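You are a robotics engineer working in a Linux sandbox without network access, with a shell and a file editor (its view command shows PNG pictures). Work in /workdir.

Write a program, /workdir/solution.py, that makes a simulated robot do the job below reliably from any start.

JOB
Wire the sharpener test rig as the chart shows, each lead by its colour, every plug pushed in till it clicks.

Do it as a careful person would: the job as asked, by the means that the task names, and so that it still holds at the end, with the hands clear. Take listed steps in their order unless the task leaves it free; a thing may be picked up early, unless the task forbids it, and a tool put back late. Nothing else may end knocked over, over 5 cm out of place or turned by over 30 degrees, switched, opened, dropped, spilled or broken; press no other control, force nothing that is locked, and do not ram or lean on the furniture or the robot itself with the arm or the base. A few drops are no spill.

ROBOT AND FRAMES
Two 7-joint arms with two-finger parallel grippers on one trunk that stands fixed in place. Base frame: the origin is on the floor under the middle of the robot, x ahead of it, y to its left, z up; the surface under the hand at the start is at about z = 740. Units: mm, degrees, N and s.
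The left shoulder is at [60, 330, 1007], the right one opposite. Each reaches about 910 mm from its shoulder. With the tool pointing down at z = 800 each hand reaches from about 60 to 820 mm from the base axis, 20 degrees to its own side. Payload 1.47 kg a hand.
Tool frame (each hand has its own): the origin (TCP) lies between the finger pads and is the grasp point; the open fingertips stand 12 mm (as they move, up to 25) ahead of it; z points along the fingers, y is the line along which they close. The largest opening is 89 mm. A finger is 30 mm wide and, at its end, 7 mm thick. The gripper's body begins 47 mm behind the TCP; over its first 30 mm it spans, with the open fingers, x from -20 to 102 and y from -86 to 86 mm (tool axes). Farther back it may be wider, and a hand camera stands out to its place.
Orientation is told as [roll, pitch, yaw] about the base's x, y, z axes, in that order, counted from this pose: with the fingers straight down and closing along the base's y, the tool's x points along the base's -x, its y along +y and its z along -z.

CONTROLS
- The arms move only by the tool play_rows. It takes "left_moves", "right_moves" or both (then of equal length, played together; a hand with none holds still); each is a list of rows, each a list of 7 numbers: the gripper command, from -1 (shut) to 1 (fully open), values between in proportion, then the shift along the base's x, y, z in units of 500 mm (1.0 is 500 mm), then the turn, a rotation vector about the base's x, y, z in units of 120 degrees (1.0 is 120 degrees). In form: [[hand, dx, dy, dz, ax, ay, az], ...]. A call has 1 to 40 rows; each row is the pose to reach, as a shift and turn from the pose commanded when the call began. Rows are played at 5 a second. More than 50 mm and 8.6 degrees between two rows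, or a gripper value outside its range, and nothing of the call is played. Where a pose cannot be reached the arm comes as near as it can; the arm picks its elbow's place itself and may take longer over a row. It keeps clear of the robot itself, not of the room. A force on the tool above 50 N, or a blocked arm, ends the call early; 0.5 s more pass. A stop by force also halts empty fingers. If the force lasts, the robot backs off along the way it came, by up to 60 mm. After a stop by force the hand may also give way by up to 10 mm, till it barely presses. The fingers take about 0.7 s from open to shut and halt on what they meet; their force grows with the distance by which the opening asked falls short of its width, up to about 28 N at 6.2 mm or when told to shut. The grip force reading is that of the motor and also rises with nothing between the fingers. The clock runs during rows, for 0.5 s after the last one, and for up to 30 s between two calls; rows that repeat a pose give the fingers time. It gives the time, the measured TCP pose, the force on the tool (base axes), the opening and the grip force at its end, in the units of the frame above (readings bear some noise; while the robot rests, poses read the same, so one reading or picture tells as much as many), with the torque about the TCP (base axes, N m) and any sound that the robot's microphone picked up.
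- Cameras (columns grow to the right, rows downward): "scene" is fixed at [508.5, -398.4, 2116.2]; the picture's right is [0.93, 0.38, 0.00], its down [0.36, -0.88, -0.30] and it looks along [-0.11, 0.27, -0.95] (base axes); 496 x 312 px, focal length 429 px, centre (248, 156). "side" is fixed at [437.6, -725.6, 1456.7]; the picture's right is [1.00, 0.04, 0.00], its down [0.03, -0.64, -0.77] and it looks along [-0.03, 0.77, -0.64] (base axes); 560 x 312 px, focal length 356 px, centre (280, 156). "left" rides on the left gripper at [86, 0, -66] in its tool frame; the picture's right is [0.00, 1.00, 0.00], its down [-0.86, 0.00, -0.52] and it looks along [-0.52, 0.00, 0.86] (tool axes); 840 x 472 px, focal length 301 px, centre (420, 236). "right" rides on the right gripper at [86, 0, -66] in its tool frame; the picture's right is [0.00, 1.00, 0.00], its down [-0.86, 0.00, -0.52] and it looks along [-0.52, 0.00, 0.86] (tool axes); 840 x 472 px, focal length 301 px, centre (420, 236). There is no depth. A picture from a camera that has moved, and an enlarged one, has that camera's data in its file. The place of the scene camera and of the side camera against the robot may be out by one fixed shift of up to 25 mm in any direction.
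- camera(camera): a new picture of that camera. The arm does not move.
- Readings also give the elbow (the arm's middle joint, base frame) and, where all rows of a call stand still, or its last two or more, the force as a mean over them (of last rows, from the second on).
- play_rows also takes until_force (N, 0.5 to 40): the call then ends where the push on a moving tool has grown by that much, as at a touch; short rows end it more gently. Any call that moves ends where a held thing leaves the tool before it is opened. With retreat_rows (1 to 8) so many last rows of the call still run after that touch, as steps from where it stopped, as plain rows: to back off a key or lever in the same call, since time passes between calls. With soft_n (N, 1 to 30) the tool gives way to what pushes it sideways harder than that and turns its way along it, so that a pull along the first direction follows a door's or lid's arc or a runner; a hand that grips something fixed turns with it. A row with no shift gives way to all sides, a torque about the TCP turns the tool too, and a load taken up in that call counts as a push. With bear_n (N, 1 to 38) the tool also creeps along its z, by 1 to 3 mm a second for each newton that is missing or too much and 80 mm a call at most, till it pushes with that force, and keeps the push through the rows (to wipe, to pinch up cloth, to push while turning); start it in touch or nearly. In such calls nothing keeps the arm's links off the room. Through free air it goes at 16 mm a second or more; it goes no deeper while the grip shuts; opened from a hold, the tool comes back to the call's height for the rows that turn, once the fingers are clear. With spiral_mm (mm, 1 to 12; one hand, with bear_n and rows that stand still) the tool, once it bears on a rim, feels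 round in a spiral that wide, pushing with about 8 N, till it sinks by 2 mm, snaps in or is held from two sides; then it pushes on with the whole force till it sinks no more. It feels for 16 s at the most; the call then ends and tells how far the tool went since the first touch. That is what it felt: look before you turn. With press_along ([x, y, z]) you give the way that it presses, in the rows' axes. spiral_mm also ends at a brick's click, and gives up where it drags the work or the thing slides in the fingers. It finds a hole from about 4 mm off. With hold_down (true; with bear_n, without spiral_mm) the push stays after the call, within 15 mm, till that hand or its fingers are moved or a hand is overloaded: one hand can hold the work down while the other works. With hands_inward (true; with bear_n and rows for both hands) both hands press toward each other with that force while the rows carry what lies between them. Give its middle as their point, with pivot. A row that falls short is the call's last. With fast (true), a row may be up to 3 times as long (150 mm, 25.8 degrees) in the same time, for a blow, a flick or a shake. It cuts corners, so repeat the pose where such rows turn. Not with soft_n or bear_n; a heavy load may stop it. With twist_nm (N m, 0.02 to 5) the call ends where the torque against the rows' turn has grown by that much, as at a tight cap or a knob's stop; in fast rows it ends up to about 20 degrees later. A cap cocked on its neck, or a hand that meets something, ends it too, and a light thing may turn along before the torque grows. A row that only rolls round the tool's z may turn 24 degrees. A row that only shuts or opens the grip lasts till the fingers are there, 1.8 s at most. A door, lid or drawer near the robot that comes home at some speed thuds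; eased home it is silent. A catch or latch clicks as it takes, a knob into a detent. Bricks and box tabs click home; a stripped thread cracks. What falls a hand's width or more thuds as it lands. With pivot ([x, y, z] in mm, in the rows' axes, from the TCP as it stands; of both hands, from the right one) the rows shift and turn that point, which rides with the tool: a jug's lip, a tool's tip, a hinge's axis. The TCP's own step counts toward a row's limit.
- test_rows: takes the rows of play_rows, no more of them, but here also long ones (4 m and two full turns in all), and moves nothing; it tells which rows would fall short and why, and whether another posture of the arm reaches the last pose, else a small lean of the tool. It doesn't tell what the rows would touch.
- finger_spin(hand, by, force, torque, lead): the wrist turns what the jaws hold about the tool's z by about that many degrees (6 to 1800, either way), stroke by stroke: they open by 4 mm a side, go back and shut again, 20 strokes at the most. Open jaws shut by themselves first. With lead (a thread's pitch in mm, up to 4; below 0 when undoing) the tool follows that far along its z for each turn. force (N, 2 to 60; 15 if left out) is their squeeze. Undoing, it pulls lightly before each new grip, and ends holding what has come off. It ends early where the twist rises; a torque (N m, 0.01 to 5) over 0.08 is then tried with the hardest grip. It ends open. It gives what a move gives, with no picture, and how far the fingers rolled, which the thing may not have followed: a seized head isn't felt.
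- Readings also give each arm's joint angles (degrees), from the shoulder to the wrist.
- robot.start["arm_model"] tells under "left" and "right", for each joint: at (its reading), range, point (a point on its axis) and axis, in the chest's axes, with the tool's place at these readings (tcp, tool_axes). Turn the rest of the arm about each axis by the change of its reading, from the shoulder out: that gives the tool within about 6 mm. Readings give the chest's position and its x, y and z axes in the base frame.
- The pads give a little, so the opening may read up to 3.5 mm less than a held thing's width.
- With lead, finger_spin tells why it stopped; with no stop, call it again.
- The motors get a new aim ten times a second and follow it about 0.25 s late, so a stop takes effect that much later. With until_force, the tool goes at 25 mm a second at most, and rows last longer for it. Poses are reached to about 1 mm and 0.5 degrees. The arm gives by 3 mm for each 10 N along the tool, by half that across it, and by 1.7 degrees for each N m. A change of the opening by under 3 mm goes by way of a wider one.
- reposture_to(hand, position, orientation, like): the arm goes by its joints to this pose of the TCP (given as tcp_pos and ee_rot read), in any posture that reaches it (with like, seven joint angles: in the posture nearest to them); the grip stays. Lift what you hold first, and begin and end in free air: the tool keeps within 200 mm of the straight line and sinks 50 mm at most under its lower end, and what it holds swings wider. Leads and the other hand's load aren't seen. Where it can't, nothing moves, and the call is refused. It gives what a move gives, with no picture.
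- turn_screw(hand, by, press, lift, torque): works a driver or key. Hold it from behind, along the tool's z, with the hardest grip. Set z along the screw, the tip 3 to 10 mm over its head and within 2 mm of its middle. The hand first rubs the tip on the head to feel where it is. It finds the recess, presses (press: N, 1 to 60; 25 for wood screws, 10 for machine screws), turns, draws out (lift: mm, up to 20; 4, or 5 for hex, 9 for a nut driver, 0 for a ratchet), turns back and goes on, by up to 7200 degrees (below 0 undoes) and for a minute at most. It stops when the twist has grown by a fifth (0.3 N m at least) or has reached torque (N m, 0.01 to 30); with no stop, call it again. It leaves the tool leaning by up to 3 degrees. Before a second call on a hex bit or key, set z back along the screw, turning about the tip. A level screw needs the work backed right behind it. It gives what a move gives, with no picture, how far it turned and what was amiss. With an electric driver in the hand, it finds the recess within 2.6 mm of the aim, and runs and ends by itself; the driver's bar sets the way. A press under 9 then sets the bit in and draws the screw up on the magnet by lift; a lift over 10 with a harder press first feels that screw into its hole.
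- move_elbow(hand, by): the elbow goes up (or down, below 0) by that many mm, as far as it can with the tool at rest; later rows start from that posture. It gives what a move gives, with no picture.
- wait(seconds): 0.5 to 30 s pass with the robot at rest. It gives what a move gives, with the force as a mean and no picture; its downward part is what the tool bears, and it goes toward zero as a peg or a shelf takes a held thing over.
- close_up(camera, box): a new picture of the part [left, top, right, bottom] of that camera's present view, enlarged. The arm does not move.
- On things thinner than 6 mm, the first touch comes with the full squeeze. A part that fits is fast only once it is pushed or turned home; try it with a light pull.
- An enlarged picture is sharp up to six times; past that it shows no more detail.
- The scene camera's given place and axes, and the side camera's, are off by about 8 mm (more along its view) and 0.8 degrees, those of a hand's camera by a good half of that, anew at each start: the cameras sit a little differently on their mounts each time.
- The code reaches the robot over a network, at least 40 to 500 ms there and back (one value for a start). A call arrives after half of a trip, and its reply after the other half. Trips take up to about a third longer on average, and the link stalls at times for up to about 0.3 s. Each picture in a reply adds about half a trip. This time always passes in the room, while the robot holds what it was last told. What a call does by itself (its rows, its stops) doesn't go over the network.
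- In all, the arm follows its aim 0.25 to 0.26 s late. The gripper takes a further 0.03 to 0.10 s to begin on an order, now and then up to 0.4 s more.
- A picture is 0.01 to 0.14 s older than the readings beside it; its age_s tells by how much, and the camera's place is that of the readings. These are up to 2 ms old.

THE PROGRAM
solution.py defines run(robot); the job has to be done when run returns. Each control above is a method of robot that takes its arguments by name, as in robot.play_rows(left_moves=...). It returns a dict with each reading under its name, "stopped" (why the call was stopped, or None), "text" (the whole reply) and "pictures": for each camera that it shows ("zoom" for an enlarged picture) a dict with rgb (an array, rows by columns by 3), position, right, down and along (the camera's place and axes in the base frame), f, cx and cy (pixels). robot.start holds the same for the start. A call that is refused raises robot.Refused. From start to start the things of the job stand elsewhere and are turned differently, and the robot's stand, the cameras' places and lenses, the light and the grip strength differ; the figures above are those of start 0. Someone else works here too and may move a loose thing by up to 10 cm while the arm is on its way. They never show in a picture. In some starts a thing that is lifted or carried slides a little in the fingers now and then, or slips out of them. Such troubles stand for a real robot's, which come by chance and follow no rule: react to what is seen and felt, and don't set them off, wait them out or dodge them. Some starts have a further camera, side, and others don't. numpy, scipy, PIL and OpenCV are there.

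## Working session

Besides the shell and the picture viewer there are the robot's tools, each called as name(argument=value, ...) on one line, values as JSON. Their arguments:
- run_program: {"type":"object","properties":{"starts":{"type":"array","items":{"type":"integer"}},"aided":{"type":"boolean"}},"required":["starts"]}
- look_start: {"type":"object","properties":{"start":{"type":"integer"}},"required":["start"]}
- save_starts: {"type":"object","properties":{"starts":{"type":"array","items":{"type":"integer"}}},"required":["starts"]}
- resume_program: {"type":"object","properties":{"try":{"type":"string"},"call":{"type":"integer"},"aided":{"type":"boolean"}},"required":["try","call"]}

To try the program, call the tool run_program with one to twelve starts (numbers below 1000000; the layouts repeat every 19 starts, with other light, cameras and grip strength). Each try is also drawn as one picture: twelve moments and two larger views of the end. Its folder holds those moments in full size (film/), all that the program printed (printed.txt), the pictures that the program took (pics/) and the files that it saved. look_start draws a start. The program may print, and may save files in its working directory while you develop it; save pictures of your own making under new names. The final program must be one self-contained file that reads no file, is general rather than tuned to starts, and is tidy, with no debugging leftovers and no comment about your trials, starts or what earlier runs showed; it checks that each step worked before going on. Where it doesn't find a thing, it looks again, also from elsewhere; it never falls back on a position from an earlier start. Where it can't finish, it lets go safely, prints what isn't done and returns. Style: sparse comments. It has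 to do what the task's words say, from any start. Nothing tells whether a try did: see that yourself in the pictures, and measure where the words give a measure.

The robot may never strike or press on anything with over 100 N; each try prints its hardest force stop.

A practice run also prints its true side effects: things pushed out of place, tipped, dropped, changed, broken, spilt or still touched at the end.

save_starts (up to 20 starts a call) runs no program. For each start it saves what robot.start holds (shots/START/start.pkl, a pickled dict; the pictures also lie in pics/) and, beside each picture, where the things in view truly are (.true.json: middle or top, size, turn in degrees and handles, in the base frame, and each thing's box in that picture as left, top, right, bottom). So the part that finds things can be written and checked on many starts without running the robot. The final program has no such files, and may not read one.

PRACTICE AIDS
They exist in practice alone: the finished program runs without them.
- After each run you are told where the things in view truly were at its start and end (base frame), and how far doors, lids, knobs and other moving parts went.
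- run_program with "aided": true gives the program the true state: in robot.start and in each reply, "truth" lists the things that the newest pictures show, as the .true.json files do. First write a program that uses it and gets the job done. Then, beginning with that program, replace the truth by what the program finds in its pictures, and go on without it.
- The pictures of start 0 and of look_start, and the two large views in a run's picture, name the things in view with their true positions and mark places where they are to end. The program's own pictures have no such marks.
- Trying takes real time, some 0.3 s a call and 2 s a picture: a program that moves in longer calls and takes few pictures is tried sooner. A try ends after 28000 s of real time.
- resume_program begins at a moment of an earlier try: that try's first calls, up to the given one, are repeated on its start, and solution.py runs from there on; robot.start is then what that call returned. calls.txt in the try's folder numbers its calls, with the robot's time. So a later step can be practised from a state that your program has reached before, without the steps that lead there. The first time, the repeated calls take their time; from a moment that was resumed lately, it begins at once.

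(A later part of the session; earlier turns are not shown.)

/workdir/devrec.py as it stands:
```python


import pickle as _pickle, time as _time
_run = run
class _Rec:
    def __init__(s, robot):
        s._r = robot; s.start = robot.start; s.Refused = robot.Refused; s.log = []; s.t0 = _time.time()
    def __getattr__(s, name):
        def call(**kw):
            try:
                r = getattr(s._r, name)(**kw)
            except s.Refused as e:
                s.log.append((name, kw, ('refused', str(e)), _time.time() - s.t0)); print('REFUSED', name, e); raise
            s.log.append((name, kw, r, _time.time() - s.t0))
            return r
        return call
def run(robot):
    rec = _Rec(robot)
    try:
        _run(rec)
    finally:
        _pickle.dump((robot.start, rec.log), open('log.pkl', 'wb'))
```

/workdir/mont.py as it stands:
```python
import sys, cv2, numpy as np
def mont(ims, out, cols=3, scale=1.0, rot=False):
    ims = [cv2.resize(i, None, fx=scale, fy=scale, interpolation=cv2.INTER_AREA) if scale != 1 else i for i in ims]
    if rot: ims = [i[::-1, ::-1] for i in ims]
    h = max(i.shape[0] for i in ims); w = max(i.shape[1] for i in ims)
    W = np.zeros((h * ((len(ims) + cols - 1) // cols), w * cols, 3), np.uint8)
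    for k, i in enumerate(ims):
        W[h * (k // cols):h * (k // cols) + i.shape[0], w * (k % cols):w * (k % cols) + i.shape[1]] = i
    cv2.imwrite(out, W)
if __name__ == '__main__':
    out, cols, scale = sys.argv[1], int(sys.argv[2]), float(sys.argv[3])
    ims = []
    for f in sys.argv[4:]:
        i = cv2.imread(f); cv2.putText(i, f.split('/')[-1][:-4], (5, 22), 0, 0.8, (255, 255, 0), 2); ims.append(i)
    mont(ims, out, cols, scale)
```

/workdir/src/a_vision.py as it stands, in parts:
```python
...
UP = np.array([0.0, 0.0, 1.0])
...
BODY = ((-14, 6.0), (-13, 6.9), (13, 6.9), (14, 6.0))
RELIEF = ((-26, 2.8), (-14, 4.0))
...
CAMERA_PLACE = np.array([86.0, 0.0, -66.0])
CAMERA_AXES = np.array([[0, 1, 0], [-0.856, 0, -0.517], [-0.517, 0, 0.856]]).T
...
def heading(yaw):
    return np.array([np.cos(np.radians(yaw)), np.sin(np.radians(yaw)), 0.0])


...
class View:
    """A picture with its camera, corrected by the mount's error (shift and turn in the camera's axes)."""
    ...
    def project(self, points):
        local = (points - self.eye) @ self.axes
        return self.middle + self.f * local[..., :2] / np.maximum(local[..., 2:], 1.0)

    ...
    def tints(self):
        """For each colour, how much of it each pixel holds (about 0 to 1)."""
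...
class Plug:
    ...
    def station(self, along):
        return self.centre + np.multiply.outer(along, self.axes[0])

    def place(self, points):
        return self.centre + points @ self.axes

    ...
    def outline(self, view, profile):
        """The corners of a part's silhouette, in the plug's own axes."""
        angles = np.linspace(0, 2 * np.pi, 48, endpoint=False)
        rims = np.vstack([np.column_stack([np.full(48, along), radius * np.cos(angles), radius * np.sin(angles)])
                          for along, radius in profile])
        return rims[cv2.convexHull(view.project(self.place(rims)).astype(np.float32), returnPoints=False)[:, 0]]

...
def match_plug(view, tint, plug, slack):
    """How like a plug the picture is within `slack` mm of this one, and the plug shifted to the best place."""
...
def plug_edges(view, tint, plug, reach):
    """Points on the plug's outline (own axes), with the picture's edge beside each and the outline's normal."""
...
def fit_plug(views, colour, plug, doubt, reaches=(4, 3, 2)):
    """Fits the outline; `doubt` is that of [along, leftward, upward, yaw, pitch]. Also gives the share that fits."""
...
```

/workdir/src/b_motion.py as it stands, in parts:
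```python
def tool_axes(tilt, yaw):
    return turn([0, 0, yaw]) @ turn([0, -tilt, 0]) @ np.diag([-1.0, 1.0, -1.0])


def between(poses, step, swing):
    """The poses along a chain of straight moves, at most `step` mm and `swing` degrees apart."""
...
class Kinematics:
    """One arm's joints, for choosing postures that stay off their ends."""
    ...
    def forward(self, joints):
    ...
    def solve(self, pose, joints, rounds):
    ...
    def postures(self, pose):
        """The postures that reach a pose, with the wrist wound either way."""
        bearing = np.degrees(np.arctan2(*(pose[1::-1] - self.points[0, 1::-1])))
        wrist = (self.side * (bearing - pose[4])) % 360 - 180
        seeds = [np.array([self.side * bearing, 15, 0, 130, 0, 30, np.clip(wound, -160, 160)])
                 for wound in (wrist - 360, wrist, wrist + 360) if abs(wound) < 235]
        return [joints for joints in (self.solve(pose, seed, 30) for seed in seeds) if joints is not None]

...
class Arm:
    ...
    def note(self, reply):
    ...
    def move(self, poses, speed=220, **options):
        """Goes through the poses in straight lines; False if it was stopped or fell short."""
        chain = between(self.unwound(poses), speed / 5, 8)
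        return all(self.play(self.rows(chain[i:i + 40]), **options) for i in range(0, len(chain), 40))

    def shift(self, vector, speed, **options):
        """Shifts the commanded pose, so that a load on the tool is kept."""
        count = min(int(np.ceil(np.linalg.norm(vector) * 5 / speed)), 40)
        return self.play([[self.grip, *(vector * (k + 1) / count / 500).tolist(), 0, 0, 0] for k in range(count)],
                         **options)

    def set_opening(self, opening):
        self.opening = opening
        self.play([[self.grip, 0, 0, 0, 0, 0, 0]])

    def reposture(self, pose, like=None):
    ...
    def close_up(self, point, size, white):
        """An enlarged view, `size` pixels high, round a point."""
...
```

View /workdir/v/a.png

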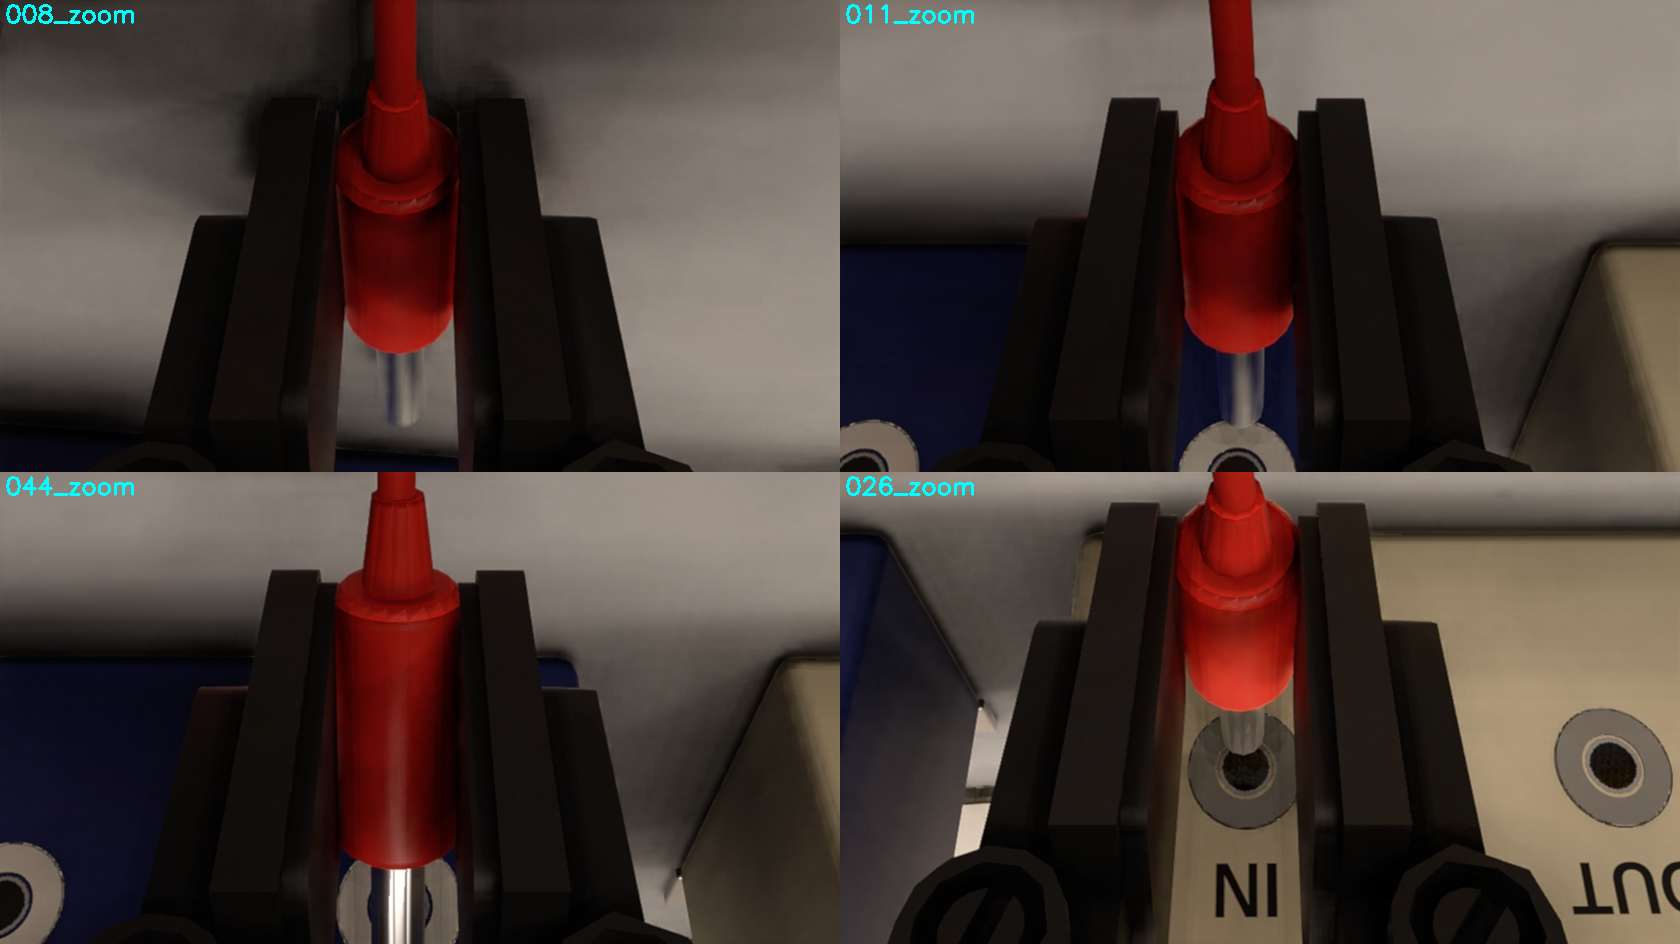

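```bash
cd /workdir && cat > t10.py <<'EOF'
import sys, pickle, json, time
exec(open('src/a_vision.py').read() + open('src/b_motion.py').read())
from mont import mont
np.set_printoptions(precision=1, suppress=True, linewidth=170)
sockets, mounts = pickle.load(open('cal0.pkl', 'rb'))
ims = []
for f in ['runs/007_start0/pics/008_zoom', 'runs/007_start0/pics/011_zoom', 'runs/007_start0/pics/044_zoom', 'runs/006_start0/pics/026_zoom']:
    p = json.load(open(f + '.json')); p['rgb'] = cv2.imread(f + '.png')[..., ::-1].copy()
    v = View(p, mounts['right'], np.array([160., 150, 145]))
    axes = np.column_stack([p[k] for k in ('right', 'down', 'along')]) @ CAMERA_AXES.T
    tcp = np.array(p['position']) - axes @ CAMERA_PLACE
    tilt, yaw = np.degrees([np.arcsin(-axes[2, 0]), np.arctan2(-axes[1, 0], -axes[0, 0])])
    guess = Plug(tcp + heading(yaw) * 9.1 - 21.2 * UP, yaw)
    t = time.time()
    score, plug = max((match_plug(v, v.tints['red'], Plug(guess.centre, yaw, pitch), 8) for pitch in range(-35, 36, 7)), key=lambda m: m[0])
    print(score, plug.centre - guess.centre, plug.pitch, time.time() - t)
    plug, share = fit_plug([v], 'red', plug, np.array([6, 1, 4, 3, 15]), (3, 2, 1.2))
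    print(f, tcp, tilt, yaw, 'centre', plug.centre - tcp, 'tip', plug.station(44) - tcp, plug.yaw, plug.pitch, share, time.time() - t)
    im = np.dstack([(v.tints['red'] * 200).astype(np.uint8)] * 3)
    for prof in (BODY, RELIEF, ((14, 3), (42, 3), (44, 1))):
        cv2.polylines(im, [np.round(v.project(plug.place(plug.outline(v, prof)))).astype(np.int32)], True, (0, 255, 0), 1)
    for e in plug_edges(v, v.tints['red'], plug, 1.2)[1]: cv2.circle(im, tuple(np.round(e).astype(int)), 1, (0, 0, 255), -1)
    ims.append(im[:, 220:620])
    im = p['rgb'][..., ::-1].copy()
    for prof in (BODY, RELIEF, ((14, 3), (42, 3), (44, 1))):
        cv2.polylines(im, [np.round(v.project(plug.place(plug.outline(v, prof)))).astype(np.int32)], True, (0, 255, 0), 1)
    ims.append(im[:, 220:620])
mont(ims, 'v/a.png', 4)
EOF
python3 t10.py
```

```text
0.9080860018730164 [1.3 0.4 0. ] 0 0.9444513320922852
runs/007_start0/pics/008_zoom [446.   22.1 768.7] 10.16017467998779 10.117377026358092 centre [  6.4   1.4 -19.9] tip [ 49.7   9.5 -19.5] 10.56308360040191 0.5387638141680469 0.57 1.0000596046447754
0.9164959788322449 [ 1.3 -0.1  0. ] 0 0.7591218948364258
runs/007_start0/pics/011_zoom [449.4  30.2 805.7] 10.216123850404843 0.2103004801441674 centre [  9.1   0.1 -21.7] tip [ 53.    0.9 -18.4] 0.9995782924593755 4.281946382599121 0.57 0.7968006134033203
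0.8804189562797546 [ 7.9 -0.4  0. ] 35 0.6157526969909668
runs/007_start0/pics/044_zoom [462.   30.1 802.6] 14.242280166340686 0.06282330279771757 centre [ 10.    0.  -18.4] tip [45.3  0.5  7.9] 0.6885648988778144 36.6696369768728 0.54 0.6741235256195068
0.8644668459892273 [3.2 0.3 0. ] -7 0.7018880844116211
runs/006_start0/pics/026_zoom [454.  128.8 808. ] 20.352720523075877 -0.043088682662212587 centre [  7.3   0.4 -19.6] tip [ 50.9   1.5 -25.1] 1.4068617574098994 -7.255307899726317 0.31 0.7354090213775635
```

View /workdir/v/a.png

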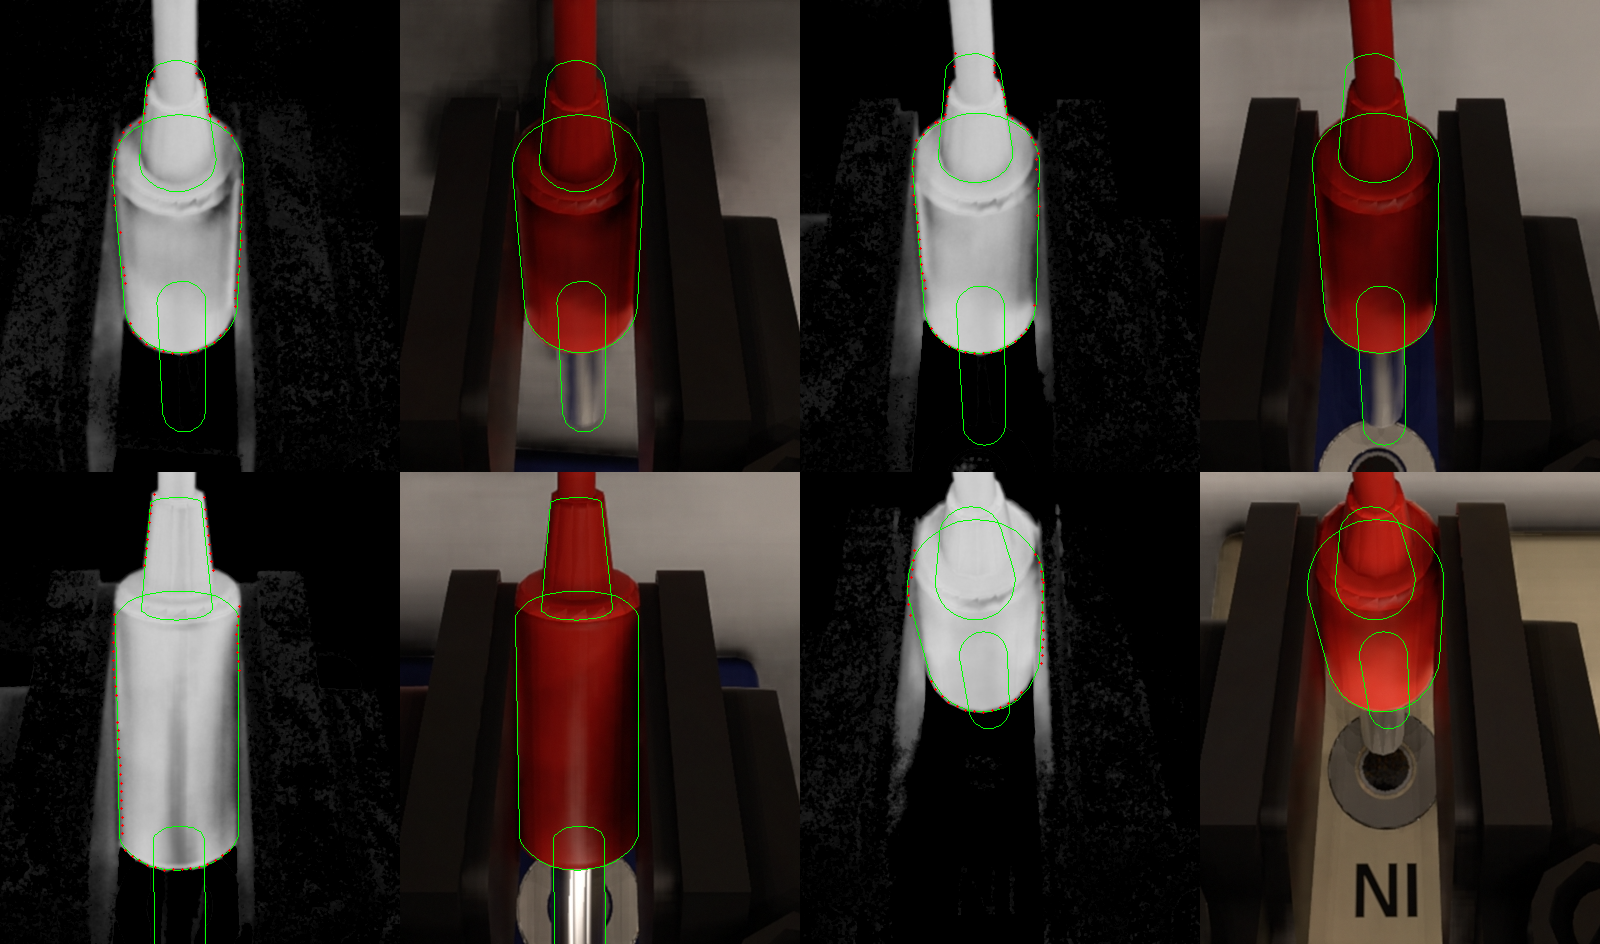

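```bash
cd /workdir && ls runs/00[3-6]*/pics/*zoom.png; python3 mont.py v/a.png 3 0.7 runs/00[356]*/pics/*zoom.png
```

```text
runs/003_start0/pics/004_zoom.png
runs/003_start0/pics/011_zoom.png
runs/006_start0/pics/026_zoom.png
```

View /workdir/v/a.png

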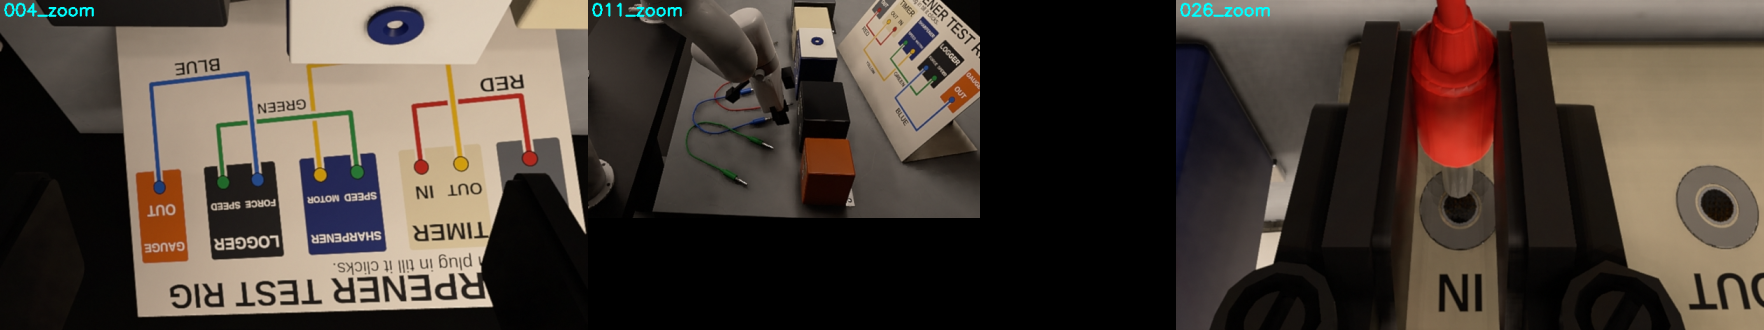

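```bash
cd /workdir && cat > t11.py <<'EOF'
import sys, pickle, json, time
exec(open('src/a_vision.py').read() + open('src/b_motion.py').read())
np.set_printoptions(precision=0, suppress=True, linewidth=200)
st = pickle.load(open('shots/0/start.pkl', 'rb'))
K = Kinematics(st, 'right'); print(K.low, K.high)
def best(pose):
    ps = K.postures(np.array(pose, float))
    return [(min((j - K.low).min(), (K.high - j).min()), j[6]) for j in ps]
for name, z, tilt, yaw in [('grip', 768, 10, 0), ('seat', 806, 10, 0), ('high', 1000, 10, 0), ('look', 1080, -5, 0), ('look', 1050, 0, 0), ('grip', 768, 10, -90), ('grip', 768, 10, 60)]:
    print(name, z, tilt, yaw)
    ys = np.arange(-480, 361, 60)
    print('     ' + ''.join(f'{y:9d}' for y in ys))
    for x in range(660, 219, -60):
        print(f'{x:4d} ' + ''.join('%9s' % '/'.join(f"{m:.0f}{'+' if j > 0 else '-'}" for m, j in best([x, y, z, tilt, yaw])) for y in ys))
EOF
time python3 t11.py
```

```text
[-175. -116. -175.   -3. -175.  -95. -175.] [175. 118. 175. 181. 175. 178. 175.]
grip 768 10 0
          -480     -420     -360     -300     -240     -180     -120      -60        0       60      120      180      240      300      360
 660   11-/27+  15-/24+  19-/22+  22-/19+  24-/15+  27-/11+   29-/6+   30-/0+      32-      34-      36-                                    
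 600   13-/28+  17-/26+  21-/23+  23-/20+  26-/17+  28-/13+   30-/8+   32-/2+      34-      36-      40-      43-                           
 540   14-/29+  18-/26+  21-/24+  24-/21+  26-/18+  29-/14+   32-/9+   34-/3+      37-      41-      45-      47-      41-                  
 480   15-/30+  19-/26+  20-/22+  22-/20+  26-/19+  30-/15+  34-/10+   38-/3+      43-      47-      50-      53-      54-                  
 420   15-/28+  16-/22+       6+       6-  23-/16+  28-/14+   34-/9+   41-/2+      50-      54-      56-      58-      60-      53-         
 360       18+  13-/13+  12-/11+  11-/12+  13-/13+      18-      25-      33-      42-      52-      63-      64-      65-      61-         
 300     6-/8+    7-/2+    2-/0+    0-/2+    2-/7+    8-/6+      16-      25-      35-      46-      58-      71-      71-      66-      43-
 240                                                              9-      19-      30-      41-      53-      66-      77-      70-      54-
seat 806 10 0
          -480     -420     -360     -300     -240     -180     -120      -60        0       60      120      180      240      300      360
 660   10-/25+  14-/23+  17-/20+  20-/17+  23-/14+  25-/10+   28-/5+      30-      32-      33-      35-                                    
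 600   12-/26+  15-/23+  18-/20+  20-/18+  23-/15+  26-/12+   29-/7+   32-/2+      34-      36-      40-      42-                           
 540   13-/26+  16-/21+  16-/17+  17-/16+  21-/16+  26-/13+   30-/8+   33-/3+      37-      41-      44-      47-      40-                  
 480   12-/25+   5-/15+       3+       3-   15-/5+  25-/12+   32-/8+   38-/2+      43-      47-      50-      52-      54-                  
 420       28+      19+   7-/11+   11-/7+      19-      28-      34-      42-      50-      53-      56-      58-      59-      53-         
 360    7-/18+  16-/13+  13-/12+  12-/13+  13-/16+   18-/7+      25-      33-      42-      52-      63-      64-      65-      64-         
 300     5-/8+    7-/3+    3-/1+    1-/3+    3-/7+    8-/5+      16-      25-      35-      46-      58-      71-      71-      70-      41-
 240        0+                                           0-       9-      19-      30-      41-      53-      67-      77-      73-      54-
high 1000 10 0
          -480     -420     -360     -300     -240     -180     -120      -60        0       60      120      180      240      300      360
 660    3-/17+   4-/12+    4-/7+    7-/4+   12-/4+   17-/3+      22-      26-      29-      31-                                             
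 600       15+       7+       0+       0-       7-      15-      22-      27-      31-      34-      37-                                    
 540       16+       8+       1+       1-       8-      16-      23-      29-      34-      38-      42-      44-                           
 480    2-/21+  12-/17+  12-/13+  13-/12+  17-/12+   21-/2+      27-      33-      39-      43-      47-      49-      24-                  
 420   14-/27+  19-/24+  20-/22+  22-/20+  24-/19+  27-/14+   32-/4+      38-      44-      49-      52-      55-      56-                  
 360   18-/31+  22-/29+  24-/27+  27-/24+  29-/22+  31-/18+  36-/10+      44-      50-      55-      58-      60-      62-      34-         
 300   17-/29+  25-/26+  27-/25+  25-/27+  26-/25+  29-/17+   35-/9+   42-/0+      50-      60-      65-      67-      67-      55-         
 240   15-/24+  21-/21+  22-/20+  20-/22+  21-/21+  24-/15+   30-/6+      37-      46-      56-      68-      73-      73-      63-         
look 1080 -5 0
          -480     -420     -360     -300     -240     -180     -120      -60        0       60      120      180      240      300      360
 660                10+    3-/7+    7-/3+      10-                                                                                          
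 600       16+   0-/10+    2-/5+    5-/2+   10-/0+      16-      20-      24-                                                               
 540       13+       6+                         6-      13-      20-      26-      30-      34-                                             
 480       14+       7+       0+       1-       7-      14-      20-      27-      32-      37-      41-                                    
 420    0-/19+  13-/15+  12-/12+  12-/12+  15-/13+   19-/0+      24-      30-      36-      41-      45-      34-                           
 360   20-/27+  24-/24+  24-/24+  24-/24+  24-/24+  27-/20+   30-/6+      35-      40-      45-      49-      53-                           
 300   26-/32+  29-/30+  29-/29+  29-/29+  30-/29+  32-/26+  35-/18+      41-      46-      51-      55-      58-      47-                  
 240   30-/35+  32-/33+  32-/32+  32-/32+  33-/32+  35-/30+  42-/23+      49-      53-      57-      60-      63-      61-                  
look 1050 0 0
          -480     -420     -360     -300     -240     -180     -120      -60        0       60      120      180      240      300      360
 660       16+   2-/12+    5-/8+    8-/5+   12-/2+      16-      20-      21-                                                               
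 600       15+       9+       3+       3-       9-      15-      20-      25-      29-                                                      
 540       13+       6+                         6-      13-      20-      26-      31-      34-      23-                                    
 480       15+      10+       4+       4-      10-      15-      22-      28-      33-      38-      42-                                    
 420   11-/22+  17-/19+  17-/17+  17-/17+  19-/17+  22-/11+      27-      32-      38-      42-      46-      50-                           
 360   20-/28+  24-/26+  24-/25+  25-/24+  26-/24+  28-/20+  32-/10+      37-      43-      47-      51-      55-      47-                  
 300   25-/32+  28-/30+  28-/29+  29-/28+  31-/28+  32-/25+  36-/16+   43-/0+      49-      53-      57-      60-      62-                  
 240   25-/35+  30-/33+  31-/32+  32-/31+  33-/30+  35-/25+  43-/18+      50-      56-      60-      63-      66-      67-      33-         
grip 768 10 -90
          -480     -420     -360     -300     -240     -180     -120      -60        0       60      120      180      240      300      360
 660       76-      78-      78-      78-      76-      73-      69-      63-      53-                                                      
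 600       72-      70-      69-      70-      73-      78-      79-      75-      68-      59-                                             
 540       58-      55-      55-      56-      59-      64-      70-      78-      78-      70-      60-                                    
 480       45-      43-      42-      43-      46-      51-      57-      65-      75-      79-      70-      58-                           
 420       33-      31-      30-      31-      35-      40-      46-      54-      64-      75-      77-      68-      49-                  
 360       22-      19-      18-      20-      24-      29-      36-      45-      55-      66-      79-      74-      62-                  
 300       11-       8-       7-       9-      13-      19-      27-      37-      47-      58-      71-      79-      68-      45-         
 240        1-                                  3-      11-      20-      30-      41-      52-      66-      81-      72-      58-         
grip 768 10 60
          -480     -420     -360     -300     -240     -180     -120      -60        0       60      120      180      240      300      360
 660       77+      73+      68+      62+      55+      49+      43+      37+      33+      30+      25+                                    
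 600       72+      68+      65+      64+      57+      49+      42+      35+      33+      30+      27+      22+                           
 540       58+      54+      51+      50+      51+      50+      41+   2-/34+   5-/32+   6-/30+   6-/27+   4-/23+   0-/17+                  
 480       46+      42+      39+      38+      38+      41+   4-/40+   8-/34+  10-/31+  12-/29+  12-/26+  11-/23+   9-/18+    2-/9+         
 420       35+      30+      27+      26+      27+   2-/29+   9-/34+  13-/32+  15-/29+  16-/27+  17-/25+  17-/22+  15-/18+  12-/12+         
 360       25+      20+      16+      15+      16+      19+      24+  17-/29+  18-/26+  19-/25+  20-/24+  21-/21+  20-/17+  18-/12+   12-/1+
 300       16+       9+       5+       3+       4+   10-/8+   6-/14+      18+  20-/21+  21-/22+  23-/21+  24-/19+  24-/16+  22-/10+   19-/2+
 240        8+                                           3-    9-/6+   7-/11+  10-/10+  23-/20+  25-/19+  26-/17+  26-/13+   26-/8+   24-/1+
real	0m30.196s
user	0m28.014s
sys	0m0.107s
```

```bash
cd /workdir && cat > t12.py <<'EOF'
import sys, pickle, json, time
exec(open('src/a_vision.py').read() + open('src/b_motion.py').read())
np.set_printoptions(precision=0, suppress=True, linewidth=200)
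st = pickle.load(open('shots/0/start.pkl', 'rb'))
K = Kinematics(st, 'right')
print(K.points, np.round(K.axes, 2).tolist(), K.zero, K.tcp)
def raw(pose, joints, rounds=25):
    goal = tool_axes(*pose[3:])
    for _ in range(rounds):
        tcp, tool, points, axes = K.forward(joints)
        error = np.r_[(pose[:3] - tcp) / 300, cv2.Rodrigues(goal @ tool.T)[0].ravel()]
        J = np.vstack([np.cross(axes, tcp - points).T / 300, axes.T])
        step = np.degrees(np.linalg.solve(J @ J.T + 1e-5 * np.eye(6), J).T @ error)
        joints = joints + step * min(1, 15 / (abs(step).max() + 1e-9))
        if np.linalg.norm(error) < 1e-4: break
    return joints, J, np.linalg.norm(error), points
for pose in ([480, -330, 806, 10, 0], [600, -330, 806, 10, 0], [420, -330, 768, 10, 0], [480, -330, 1000, 10, 0]):
    pose = np.array(pose, float); print(pose)
    j, J, e, pts = raw(pose, np.array([0, 15, 0, 130, 0, 30, -179.]))
    n0 = None
    for k in range(46):
        if k % 3 == 0: print('  ', j, 'elbow', pts[3], 'margin', min((j - K.low).min(), (K.high - j).min()).round())
        n = np.linalg.svd(J)[2][-1]
        if n0 is None: n = n * np.sign(n[0])
        else: n = n * np.sign(n @ n0)
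        n0 = n
        j, J, e, pts = raw(pose, j + 6 * n)
EOF
python3 t12.py
```

```text
[[  60. -330. 1007.]
 [  60. -330. 1007.]
 [   6. -454. 1267.]
 [  44. -425. 1289.]
 [ 295. -222. 1427.]
 [ 295. -222. 1427.]
 [ 352. -172. 1330.]] [[0.0, 0.0, 1.0], [-0.92, 0.4, 0.0], [-0.18, -0.42, 0.89], [-0.68, 0.71, 0.2], [0.73, 0.65, 0.18], [-0.66, 0.75, 0.0], [0.0, 0.0, -1.0]] [  67.  -28.  -25.  104.  -12.  101. -138.] [ 352. -172. 1180.]
[ 480. -330.  806.   10.    0.]
   [  -0.    3.    0.  148.   -0.   19. -180.] elbow [ 128. -330. 1297.] margin -5.0
   [  13.    3.  -12.  148.    2.   19. -181.] elbow [ 128. -326. 1297.] margin -6.0
   [  25.    3.  -25.  148.    4.   19. -183.] elbow [ 128. -322. 1297.] margin -8.0
   [  38.    4.  -37.  148.    6.   19. -185.] elbow [ 128. -317. 1297.] margin -10.0
   [  51.    5.  -49.  148.   10.   19. -187.] elbow [ 128. -310. 1296.] margin -12.0
   [  63.    6.  -61.  147.   15.   20. -191.] elbow [ 127. -299. 1295.] margin -16.0
   [  73.   10.  -70.  147.   24.   21. -198.] elbow [ 127. -280. 1293.] margin -23.0
   [  79.   15.  -75.  146.   36.   24. -206.] elbow [ 127. -251. 1286.] margin -31.0
   [  83.   23.  -79.  145.   48.   29. -215.] elbow [ 125. -215. 1274.] margin -40.0
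   [  86.   32.  -82.  143.   59.   36. -222.] elbow [ 123. -174. 1253.] margin -47.0
   [  88.   42.  -85.  142.   68.   45. -227.] elbow [ 121. -132. 1221.] margin -52.0
   [  88.   54.  -88.  141.   76.   55. -231.] elbow [ 120.  -94. 1178.] margin -56.0
   [  88.   66.  -90.  141.   82.   66. -233.] elbow [ 120.  -64. 1126.] margin -58.0
   [  88.   78.  -93.  140.   88.   77. -234.] elbow [ 123.  -46. 1069.] margin -59.0
   [  87.   91.  -96.  140.   94.   89. -233.] elbow [ 128.  -40. 1009.] margin -58.0
   [  85.  103.  -99.  141.  100.  100. -232.] elbow [135. -48. 949.] margin -57.0
[ 600. -330.  806.   10.    0.]
   [  -0.   21.    0.  122.   -0.   27. -180.] elbow [ 214. -330. 1262.] margin -5.0
   [  11.   21.  -11.  122.    8.   27. -186.] elbow [ 214. -311. 1261.] margin -11.0
   [  21.   22.  -21.  122.   16.   28. -191.] elbow [ 214. -291. 1259.] margin -16.0
   [  31.   25.  -31.  121.   25.   30. -197.] elbow [ 213. -269. 1255.] margin -22.0
   [  41.   28.  -41.  120.   34.   32. -203.] elbow [ 213. -245. 1248.] margin -28.0
   [  49.   33.  -51.  119.   43.   36. -210.] elbow [ 213. -217. 1236.] margin -35.0
   [  56.   39.  -59.  118.   53.   41. -215.] elbow [ 212. -186. 1218.] margin -40.0
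   [  61.   47.  -68.  117.   62.   48. -220.] elbow [ 211. -153. 1193.] margin -45.0
   [  65.   56.  -75.  116.   71.   57. -224.] elbow [ 211. -123. 1158.] margin -49.0
   [  68.   67.  -82.  116.   79.   66. -226.] elbow [ 212.  -98. 1116.] margin -51.0
   [  69.   78.  -88.  115.   87.   76. -227.] elbow [ 213.  -82. 1068.] margin -52.0
   [  68.   89.  -94.  115.   95.   86. -227.] elbow [ 217.  -77. 1017.] margin -52.0
   [  67.  100. -100.  116.  102.   97. -226.] elbow [221. -83. 966.] margin -51.0
   [  65.  111. -107.  116.  110.  106. -223.] elbow [226. -99. 918.] margin -48.0
   [  61.  121. -114.  117.  118.  115. -220.] elbow [ 231. -124.  877.] margin -45.0
   [  55.  129. -122.  118.  127.  123. -215.] elbow [ 236. -155.  843.] margin -40.0
[ 420. -330.  768.   10.    0.]
   [  -0.    2.    0.  160.   -0.    8. -180.] elbow [ 121. -330. 1298.] margin -5.0
   [  13.    2.  -12.  160.    2.    8. -181.] elbow [ 121. -328. 1298.] margin -6.0
   [  26.    2.  -25.  160.    4.    8. -183.] elbow [ 121. -325. 1298.] margin -8.0
   [  38.    2.  -37.  160.    7.    8. -185.] elbow [ 121. -322. 1298.] margin -10.0
   [  51.    3.  -49.  160.   10.    9. -187.] elbow [ 121. -317. 1298.] margin -12.0
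   [  63.    4.  -59.  160.   16.    9. -192.] elbow [ 121. -310. 1298.] margin -17.0
   [  73.    6.  -67.  159.   26.   10. -199.] elbow [ 121. -296. 1297.] margin -24.0
   [  80.    9.  -72.  158.   38.   12. -208.] elbow [ 120. -276. 1294.] margin -33.0
   [  85.   15.  -75.  156.   51.   15. -217.] elbow [ 118. -248. 1287.] margin -42.0
   [  89.   22.  -78.  155.   63.   22. -225.] elbow [ 113. -211. 1275.] margin -50.0
   [  92.   32.  -81.  153.   72.   30. -231.] elbow [ 105. -166. 1251.] margin -56.0
   [  94.   43.  -83.  152.   80.   41. -235.] elbow [  96. -121. 1216.] margin -60.0
   [  96.   56.  -85.  152.   86.   52. -236.] elbow [  87.  -82. 1169.] margin -61.0
   [  97.   68.  -87.  152.   91.   64. -237.] elbow [  80.  -53. 1113.] margin -62.0
   [  97.   81.  -88.  152.   95.   76. -236.] elbow [  75.  -36. 1052.] margin -61.0
   [  98.   94.  -90.  152.  100.   87. -235.] elbow [ 73. -33. 988.] margin -60.0
[ 480. -330. 1000.   10.    0.]
   [  -0.  -18.    0.  133.   -0.   55. -180.] elbow [  19. -330. 1302.] margin -5.0
   [  13.  -19.  -11.  133.   -5.   56. -176.] elbow [  19. -350. 1301.] margin -1.0
   [  25.  -20.  -23.  133.  -10.   56. -172.] elbow [  20. -371. 1299.] margin 3.0
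   [  37.  -22.  -33.  132.  -15.   57. -168.] elbow [  22. -395. 1295.] margin 7.0
   [  49.  -26.  -43.  132.  -22.   59. -163.] elbow [  27. -424. 1288.] margin 12.0
   [  60.  -31.  -51.  131.  -29.   62. -157.] elbow [  34. -458. 1275.] margin 18.0
   [  70.  -39.  -57.  130.  -38.   67. -150.] elbow [  46. -496. 1254.] margin 25.0
   [  78.  -48.  -61.  129.  -46.   73. -144.] elbow [  64. -534. 1224.] margin 31.0
   [  85.  -57.  -61.  128.  -54.   82. -138.] elbow [  87. -567. 1186.] margin 37.0
   [  92.  -68.  -60.  127.  -62.   91. -133.] elbow [ 116. -590. 1142.] margin 42.0
   [  99.  -78.  -58.  126.  -68.  101. -129.] elbow [ 148. -601. 1095.] margin 38.0
   [ 106.  -88.  -54.  125.  -75.  112. -126.] elbow [ 181. -599. 1048.] margin 28.0
   [ 114.  -97.  -48.  125.  -80.  123. -124.] elbow [ 214. -585. 1005.] margin 19.0
   [ 122. -105.  -42.  124.  -86.  133. -122.] elbow [ 244. -561.  967.] margin 11.0
   [ 131. -112.  -34.  124.  -93.  143. -122.] elbow [ 271. -529.  937.] margin 4.0
   [ 140. -117.  -26.  125. -100.  152. -124.] elbow [ 292. -492.  915.] margin -1.0
```

```bash
cd /workdir && cat > t13.py <<'EOF'
exec(open('t12.py').read().split('for pose in')[0])
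def scan(pose, j):
    pose = np.array(pose, float); print(pose)
    j, J, e, pts = raw(pose, np.array(j, float))
    n0 = None
    for k in range(28):
        if k % 4 == 0: print('  ', j, 'elbow', pts[3], 'margin', min((j - K.low).min(), (K.high - j).min()).round())
        n = np.linalg.svd(J)[2][-1]
        n = n * np.sign(n[0] if n0 is None else n @ n0); n0 = n
        j, J, e, pts = raw(pose, j + 6 * n)
for pose in ([390, -200, 1060, -5, 0], [550, -200, 1060, -5, 0], [300, -560, 1120, 0, -90], [360, -200, 1020, 28, 0]):
    scan(pose, [30, -30, -10, 130, -10, 80, -150])
# min-norm tracking from a ready posture
for ready, like in (([390, -200, 1060, -5, 0], [75, -55, -40, 135, -45, 90, -125]), ([550, -200, 1060, -5, 0], [85, -40, -65, 110, -40, 90, -130])):
    j0 = raw(np.array(ready, float), np.array(like, float))[0]; print('ready', j0)
    for goal in ([480, -330, 768, 10, 0], [640, -330, 768, 10, 0], [330, -300, 768, 10, 0], [640, 100, 768, 10, 0], [480, 220, 768, 10, 0], [350, 0, 768, 10, 0], [480, -200, 768, 10, 40], [480, -200, 768, 10, -90], [560, -60, 768, 10, 60]):
        j = j0; m = 99
        goal = np.array(goal, float)
        for p in between([np.array(ready, float), goal + [0, 0, 130, 0, 0], goal], 20, 5):
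            j, J, e, pts = raw(p, j); m = min(m, (j - K.low).min(), (K.high - j).min())
        print('   ', goal, j, pts[3], round(m), round(e, 3))
EOF
python3 t13.py
```

```text
[[  60. -330. 1007.]
 [  60. -330. 1007.]
 [   6. -454. 1267.]
 [  44. -425. 1289.]
 [ 295. -222. 1427.]
 [ 295. -222. 1427.]
 [ 352. -172. 1330.]] [[0.0, 0.0, 1.0], [-0.92, 0.4, 0.0], [-0.18, -0.42, 0.89], [-0.68, 0.71, 0.2], [0.73, 0.65, 0.18], [-0.66, 0.75, 0.0], [0.0, 0.0, -1.0]] [  67.  -28.  -25.  104.  -12.  101. -138.] [ 352. -172. 1180.]
[ 390. -200. 1060.   -5.    0.]
   [  34.  -21.  -12.  121.   -2.   84. -156.] elbow [  20. -370. 1299.] margin 19.0
   [  52.  -23.  -26.  121.   -7.   84. -151.] elbow [  35. -400. 1295.] margin 24.0
   [  69.  -28.  -39.  121.  -14.   86. -144.] elbow [  56. -434. 1286.] margin 31.0
   [  85.  -35.  -49.  120.  -22.   89. -135.] elbow [  88. -474. 1266.] margin 40.0
   [  99.  -46.  -54.  119.  -32.   95. -125.] elbow [ 133. -511. 1232.] margin 50.0
   [ 111.  -59.  -54.  117.  -41.  104. -115.] elbow [ 186. -534. 1184.] margin 57.0
   [ 123.  -72.  -52.  115.  -49.  115. -106.] elbow [ 239. -534. 1129.] margin 44.0
[ 550. -200. 1060.   -5.    0.]
   [  31.   10.  -19.   89.    4.   86. -168.] elbow [ 156. -292. 1286.] margin 7.0
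   [  46.   12.  -37.   89.    8.   87. -171.] elbow [ 153. -278. 1285.] margin 4.0
   [  61.   15.  -54.   88.   13.   88. -175.] elbow [ 150. -258. 1281.] margin 0.0
   [  71.   23.  -71.   88.   21.   90. -181.] elbow [ 148. -225. 1271.] margin -6.0
   [  76.   34.  -85.   87.   33.   95. -188.] elbow [ 152. -181. 1248.] margin -13.0
   [  75.   47.  -97.   85.   45.  103. -196.] elbow [ 164. -141. 1212.] margin -21.0
   [  71.   59. -107.   84.   58.  112. -203.] elbow [ 186. -115. 1170.] margin -28.0
[ 300. -560. 1120.    0.  -90.]
   [  -1.  -33.  -30.  117.  -16.   92. -117.] elbow [ -61. -355. 1278.] margin 58.0
   [  17.  -40.  -39.  116.  -24.   96. -108.] elbow [ -80. -406. 1259.] margin 65.0
   [ 32. -49. -44. 115. -32. 103. -98.] elbow [ -87. -465. 1228.] margin 66.0
   [ 46. -60. -45. 113. -41. 111. -88.] elbow [ -75. -525. 1187.] margin 56.0
   [ 60. -71. -42. 111. -48. 122. -78.] elbow [ -43. -575. 1141.] margin 45.0
   [ 73. -81. -36. 109. -54. 134. -68.] elbow [   6. -609. 1097.] margin 35.0
   [ 86. -89. -29. 107. -59. 146. -59.] elbow [  66. -623. 1060.] margin 27.0
[ 360. -200. 1020.   28.    0.]
   [  31.  -51.    0.  157.  -18.   51. -140.] elbow [-107. -430. 1232.] margin 24.0
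   [  45.  -52.  -11.  156.  -30.   55. -130.] elbow [ -74. -476. 1229.] margin 25.0
   [  59.  -55.  -21.  155.  -41.   62. -121.] elbow [ -32. -520. 1217.] margin 26.0
   [  74.  -60.  -30.  154.  -51.   71. -113.] elbow [  21. -559. 1193.] margin 27.0
   [  88.  -68.  -36.  152.  -60.   83. -106.] elbow [  83. -586. 1157.] margin 29.0
   [ 102.  -78.  -39.  151.  -67.   97. -100.] elbow [ 151. -594. 1110.] margin 30.0
   [116. -88. -39. 150. -73. 111. -95.] elbow [ 217. -578. 1057.] margin 28.0
ready [  92.  -40.  -52.  119.  -27.   92. -131.]
    [ 480. -330.  768.   10.    0.] [  98.  -47. -104.  141.  -78.   44. -127.] [ 143. -543. 1198.] 37 0.0
    [ 640. -330.  768.   10.    0.] [ 128.  -54. -119.  107.  -66.   48. -140.] [ 251. -503. 1157.] 28 0.0
    [ 330. -300.  768.   10.    0.] [  69.  -54.  -85.  169.  -88.   51. -118.] [  26. -568. 1183.] 11 0.0
    [640. 100. 768.  10.   0.] [ 196.  -68. -136.   58.  -53.   63. -120.] [ 324. -215. 1081.] -23 0.0
    [480. 220. 768.  10.   0.] [ 210.  -63. -137.   69.  -53.   62. -101.] [ 284. -161. 1108.] -35 0.0
    [350.   0. 768.  10.   0.] [ 100.   20.  -46.  141.   17.   20. -139.] [  73. -190. 1270.] 36 0.0
    [ 480. -200.  768.   10.   40.] [ 118.  -50. -106.  137.  -74.   43. -155.] [ 212. -513. 1185.] 10 0.0
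    [ 480. -200.  768.   10.  -90.] [ 70.  26. -48. 132.  17.  36. -81.] [ 151. -193. 1255.] 48 0.0
    [560. -60. 768.  10.  60.] [ 152.  -56. -117.  109.  -62.   48. -176.] [ 308. -411. 1151.] -7 0.0
ready [ 133.  -34.  -94.   87.  -31.   94. -143.]
    [ 480. -330.  768.   10.    0.] [ 101.  -41. -107.  141.  -73.   38. -129.] [ 147. -519. 1220.] 32 0.0
    [ 640. -330.  768.   10.    0.] [ 127.  -55. -119.  107.  -66.   49. -140.] [ 251. -504. 1156.] 28 0.0
    [ 330. -300.  768.   10.    0.] [  68.  -47.  -83.  169.  -85.   44. -118.] [  30. -544. 1212.] 11 0.0
    [640. 100. 768.  10.   0.] [ 193.  -71. -128.   58.  -61.   66. -118.] [ 331. -223. 1070.] -20 0.0
    [480. 220. 768.  10.   0.] [ 206.  -66. -129.   68.  -61.   66.  -98.] [ 294. -169. 1095.] -32 0.0
    [350.   0. 768.  10.   0.] [ 176.  -23. -128.  137.  -53.   32.  -89.] [ 207. -298. 1264.] -1 0.0
    [ 480. -200.  768.   10.   40.] [ 118.  -49. -106.  137.  -73.   43. -156.] [ 212. -511. 1188.] 10 0.0
    [ 480. -200.  768.   10.  -90.] [ 147.  -29. -126.  129.  -47.   47.  -35.] [ 226. -386. 1247.] 28 0.0
    [560. -60. 768.  10.  60.] [ 149.  -62. -112.  108.  -68.   53. -173.] [ 314. -427. 1128.] -3 0.0
```

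```bash
cd /workdir && python3 -c "
import pickle; print(pickle.load(open('cal0.pkl','rb')))" && cat > exp7.py <<'EOF'


def show(arm, tag):
    r = arm.reply
    print(tag, r['time_s'], arm.pose, 'F', arm.force, 'w', arm.width, (r['stopped'] or '')[:60], r.get('heard'))


def run(robot):
    np.set_printoptions(precision=1, suppress=True, linewidth=170)
    left, arm = Arm(robot, 'left'), Arm(robot, 'right')
    print(left.reposture(np.array([300, 560, 1120, 0, 90.]), np.array([0, -35, -30, 117, -16, 92, -117.])), left.joints)
    print(arm.reposture(np.array([440, 25, 1000, 10, 0.]), np.array([40, 15, 0, 110, 0, 70, -140.])), arm.joints)
    c = np.array([464, 25, 747.0])
    for eye, tilt, yaw in [(c + [0, 0, 135], -31, -90), (c + [0, 0, 135], -31, 0), (c + [-15, 85, 85], 14, -80)]:
        if yaw == 0: eye = eye + [-20, 0, 60]
        tcp = eye - tool_axes(tilt, yaw) @ CAMERA_PLACE
        arm.move([np.r_[tcp, tilt, yaw] + [0, 0, 60, 0, 0], np.r_[tcp, tilt, yaw]]); show(arm, 'view')
        arm.close_up(c + [9, 1.5, 0], 110 if yaw else 150, None)
    arm.opening = 24
    p = np.r_[c - heading(10) * 9.1 + [0, 0, 21.2], 10, 10]
    arm.move([p + [-20, 0, 80, 0, 0], p + [0, 0, 20, 0, 0]])
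    arm.move([p], speed=25, until_force=5); show(arm, 'down')
    arm.set_opening(0); show(arm, 'shut')
    arm.close_up(c + [5, 0, 0], 130, None)
    q = np.array([524.6 - 53.1 - 12, 30, 785 + 21.2, 10, 0])
    arm.move([p + [-10, 0, 15, 0, 0], q - [10, 0, 0, 0, 0], q], speed=100); show(arm, 'pre')
    arm.close_up(q[:3] + [14, 0, -21], 130, None)
    arm.shift(np.array([20., 0, 0]), 12, until_force=6); show(arm, 'enter')
    arm.shift(np.array([524.6 - 23.1 + 7 - arm.pose[0], 0, 0]), 20, until_force=22); show(arm, 'push')
    arm.close_up(arm.pose[:3] + [14, 0, -21], 130, None)
    arm.note(robot.wait(seconds=0.6)); show(arm, 'wait')
    for k in range(5):
        arm.shift(np.array([-1.5, 0, 0]), 8); show(arm, 'pull')
        if arm.force[0] > 14: break
    arm.shift(np.array([12., 0, 0]), 12, until_force=22); show(arm, 'push')
    arm.set_opening(24); show(arm, 'open')
    arm.move([arm.pose + [-10, 0, 50, 0, 0]], speed=100); show(arm, 'up')
    arm.close_up(np.array([510, 30, 785.]), 130, None)
EOF
cat src/a_vision.py src/b_motion.py exp7.py devrec.py > solution.py
```

```text
(array([[ 524.36498081,  289.87604585,  785.01984666],
       [ 524.54776999,  189.88797953,  784.96496694],
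       [ 524.55233214,  129.91245055,  785.00866462],
       [ 524.41013364,   29.95039012,  785.06143799],
       [ 524.63340902,  -30.10124288,  784.9466622 ],
       [ 524.59119598, -135.18716595,  784.99683113],
       [ 524.67046753, -195.28178748,  785.0289148 ],
       [ 524.80459935, -310.60594737,  785.00986594]]), {'left': array([-1.98786877,  1.62955296,  7.99491877,  0.09531456,  0.13091638,
       -0.1503592 ]), 'right': array([ 1.78579894, -0.53147953,  5.05245521,  0.183993  ,  0.33255868,
       -0.14832468])})
```

run_program(starts=[0])

```text
start 0: the program ran to its end; ended at 40 s after 27 calls; force stops 3, the hardest at 50 N; side effects: none; picture: runs/009_start0/film.png
truly, at the start (base frame, mm): red lead middle [366.0, -48.0, 743.0]; red plug middle [464.0, 25.0, 747.0], turned -80.0 degrees; red plug middle [484.0, -83.0, 747.0], turned -80.0 degrees; yellow lead middle [331.0, 145.0, 743.0]; yellow plug middle [386.0, 254.0, 747.0], turned -54.0 degrees; yellow plug middle [451.0, 165.0, 747.0], turned -54.0 degrees; green lead middle [311.0, -200.0, 744.0]; green plug middle [435.0, -206.0, 747.0], turned -115.0 degrees; green plug middle [380.0, -299.0, 747.0], turned -120.0 degrees; blue lead middle [317.0, -124.0, 746.0]; blue plug middle [399.0, -34.0, 747.0], turned -68.0 degrees; blue plug middle [439.0, -136.0, 747.0], turned -70.0 degrees
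truly, at the end (base frame, mm): red lead middle [389.0, -32.0, 754.0]; red plug middle [505.0, 30.0, 784.0], turned -90.0 degrees; red plug middle [486.0, -84.0, 747.0], turned -81.0 degrees; yellow lead middle [331.0, 145.0, 743.0]; yellow plug middle [386.0, 254.0, 747.0], turned -54.0 degrees; yellow plug middle [451.0, 165.0, 747.0], turned -54.0 degrees; green lead middle [311.0, -200.0, 744.0]; green plug middle [435.0, -205.0, 747.0], turned -115.0 degrees; green plug middle [380.0, -299.0, 747.0], turned -120.0 degrees; blue lead middle [319.0, -119.0, 745.0]; blue plug middle [405.0, -30.0, 747.0], turned -73.0 degrees; blue plug middle [439.0, -136.0, 747.0], turned -70.0 degrees; wiring chart middle [804.0, -17.0, 873.0], turned -77.0 degrees
True [   0.4  -33.4  -30.3  116.9  -15.9   92.5 -116.3]
True [  41.     3.3    4.9  109.6   -8.6   60.5 -130.3]
view 7.0 [459.7  -7.1 867.2 -24.  -75.5] F [ 0.8 -0.1 -0.2] w 88.8 stopped in row 13 (right hand): the force on the tool passed None
view 10.8 [484.5  24.9 862.6 -31.3   0.2] F [ 0.1 -0.3  4.4] w 88.8 stopped in row 12 (right hand): the force on the tool passed None
view 14.3 [463.5  22.6 854.    8.6 -66.3] F [-0.9 -0.3  0.8] w 88.8 stopped in row 12 (right hand): the force on the tool passed None
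down 19.6 [454.8  23.2 767.5   9.9  10.2] F [0.3 0.1 0.5] w 23.5  None
shut 20.8 [454.7  23.5 767.4   9.9  10.2] F [-0.1  1.   2.7] w 14.2  None
pre 22.8 [459.5  30.  806.   10.   -0.3] F [0.7 0.1 0.8] w 14.2  None
enter 25.8 [479.5  29.9 805.7  10.1  -0.3] F [-1.2 -0.3 -0.7] w 14.2  None
push 28.1 [493.9  29.9 805.8  10.6   0. ] F [3.9 0.4 0.7] w 14.2 stopped in row 8 (right hand): the force on the tool changed None
wait 29.9 [493.9  29.9 805.8  10.6   0. ] F [ 2.4  2.1 -1. ] w 14.2  None
pull 30.8 [492.8  29.9 806.   10.6   0. ] F [ 3.8  1.4 -1.6] w 14.2  None
pull 31.8 [489.   29.8 805.7  10.4   0.1] F [0.1 1.  0.6] w 14.2  None
pull 32.8 [488.3  29.7 805.9  10.5  -0. ] F [ 0.8  0.6 -0.2] w 14.2  None
pull 33.7 [487.   30.1 805.8  10.4  -0. ] F [ 0.4  0.3 -0.2] w 14.2  None
pull 34.7 [485.6  30.2 805.8  10.5  -0.1] F [ 0.5 -0.3 -0.6] w 14.2  None
push 36.5 [495.   30.1 806.2  10.3   0.1] F [-3.7 -0.1  0.8] w 14.2  None
open 37.6 [497.6  29.7 806.7  10.3   0.1] F [-0.1  0.1  0.8] w 23.7  None
up 39.0 [487.1  29.8 855.7  10.3   0.1] F [ 0.1  0.3 -0.5] w 23.7  None
```

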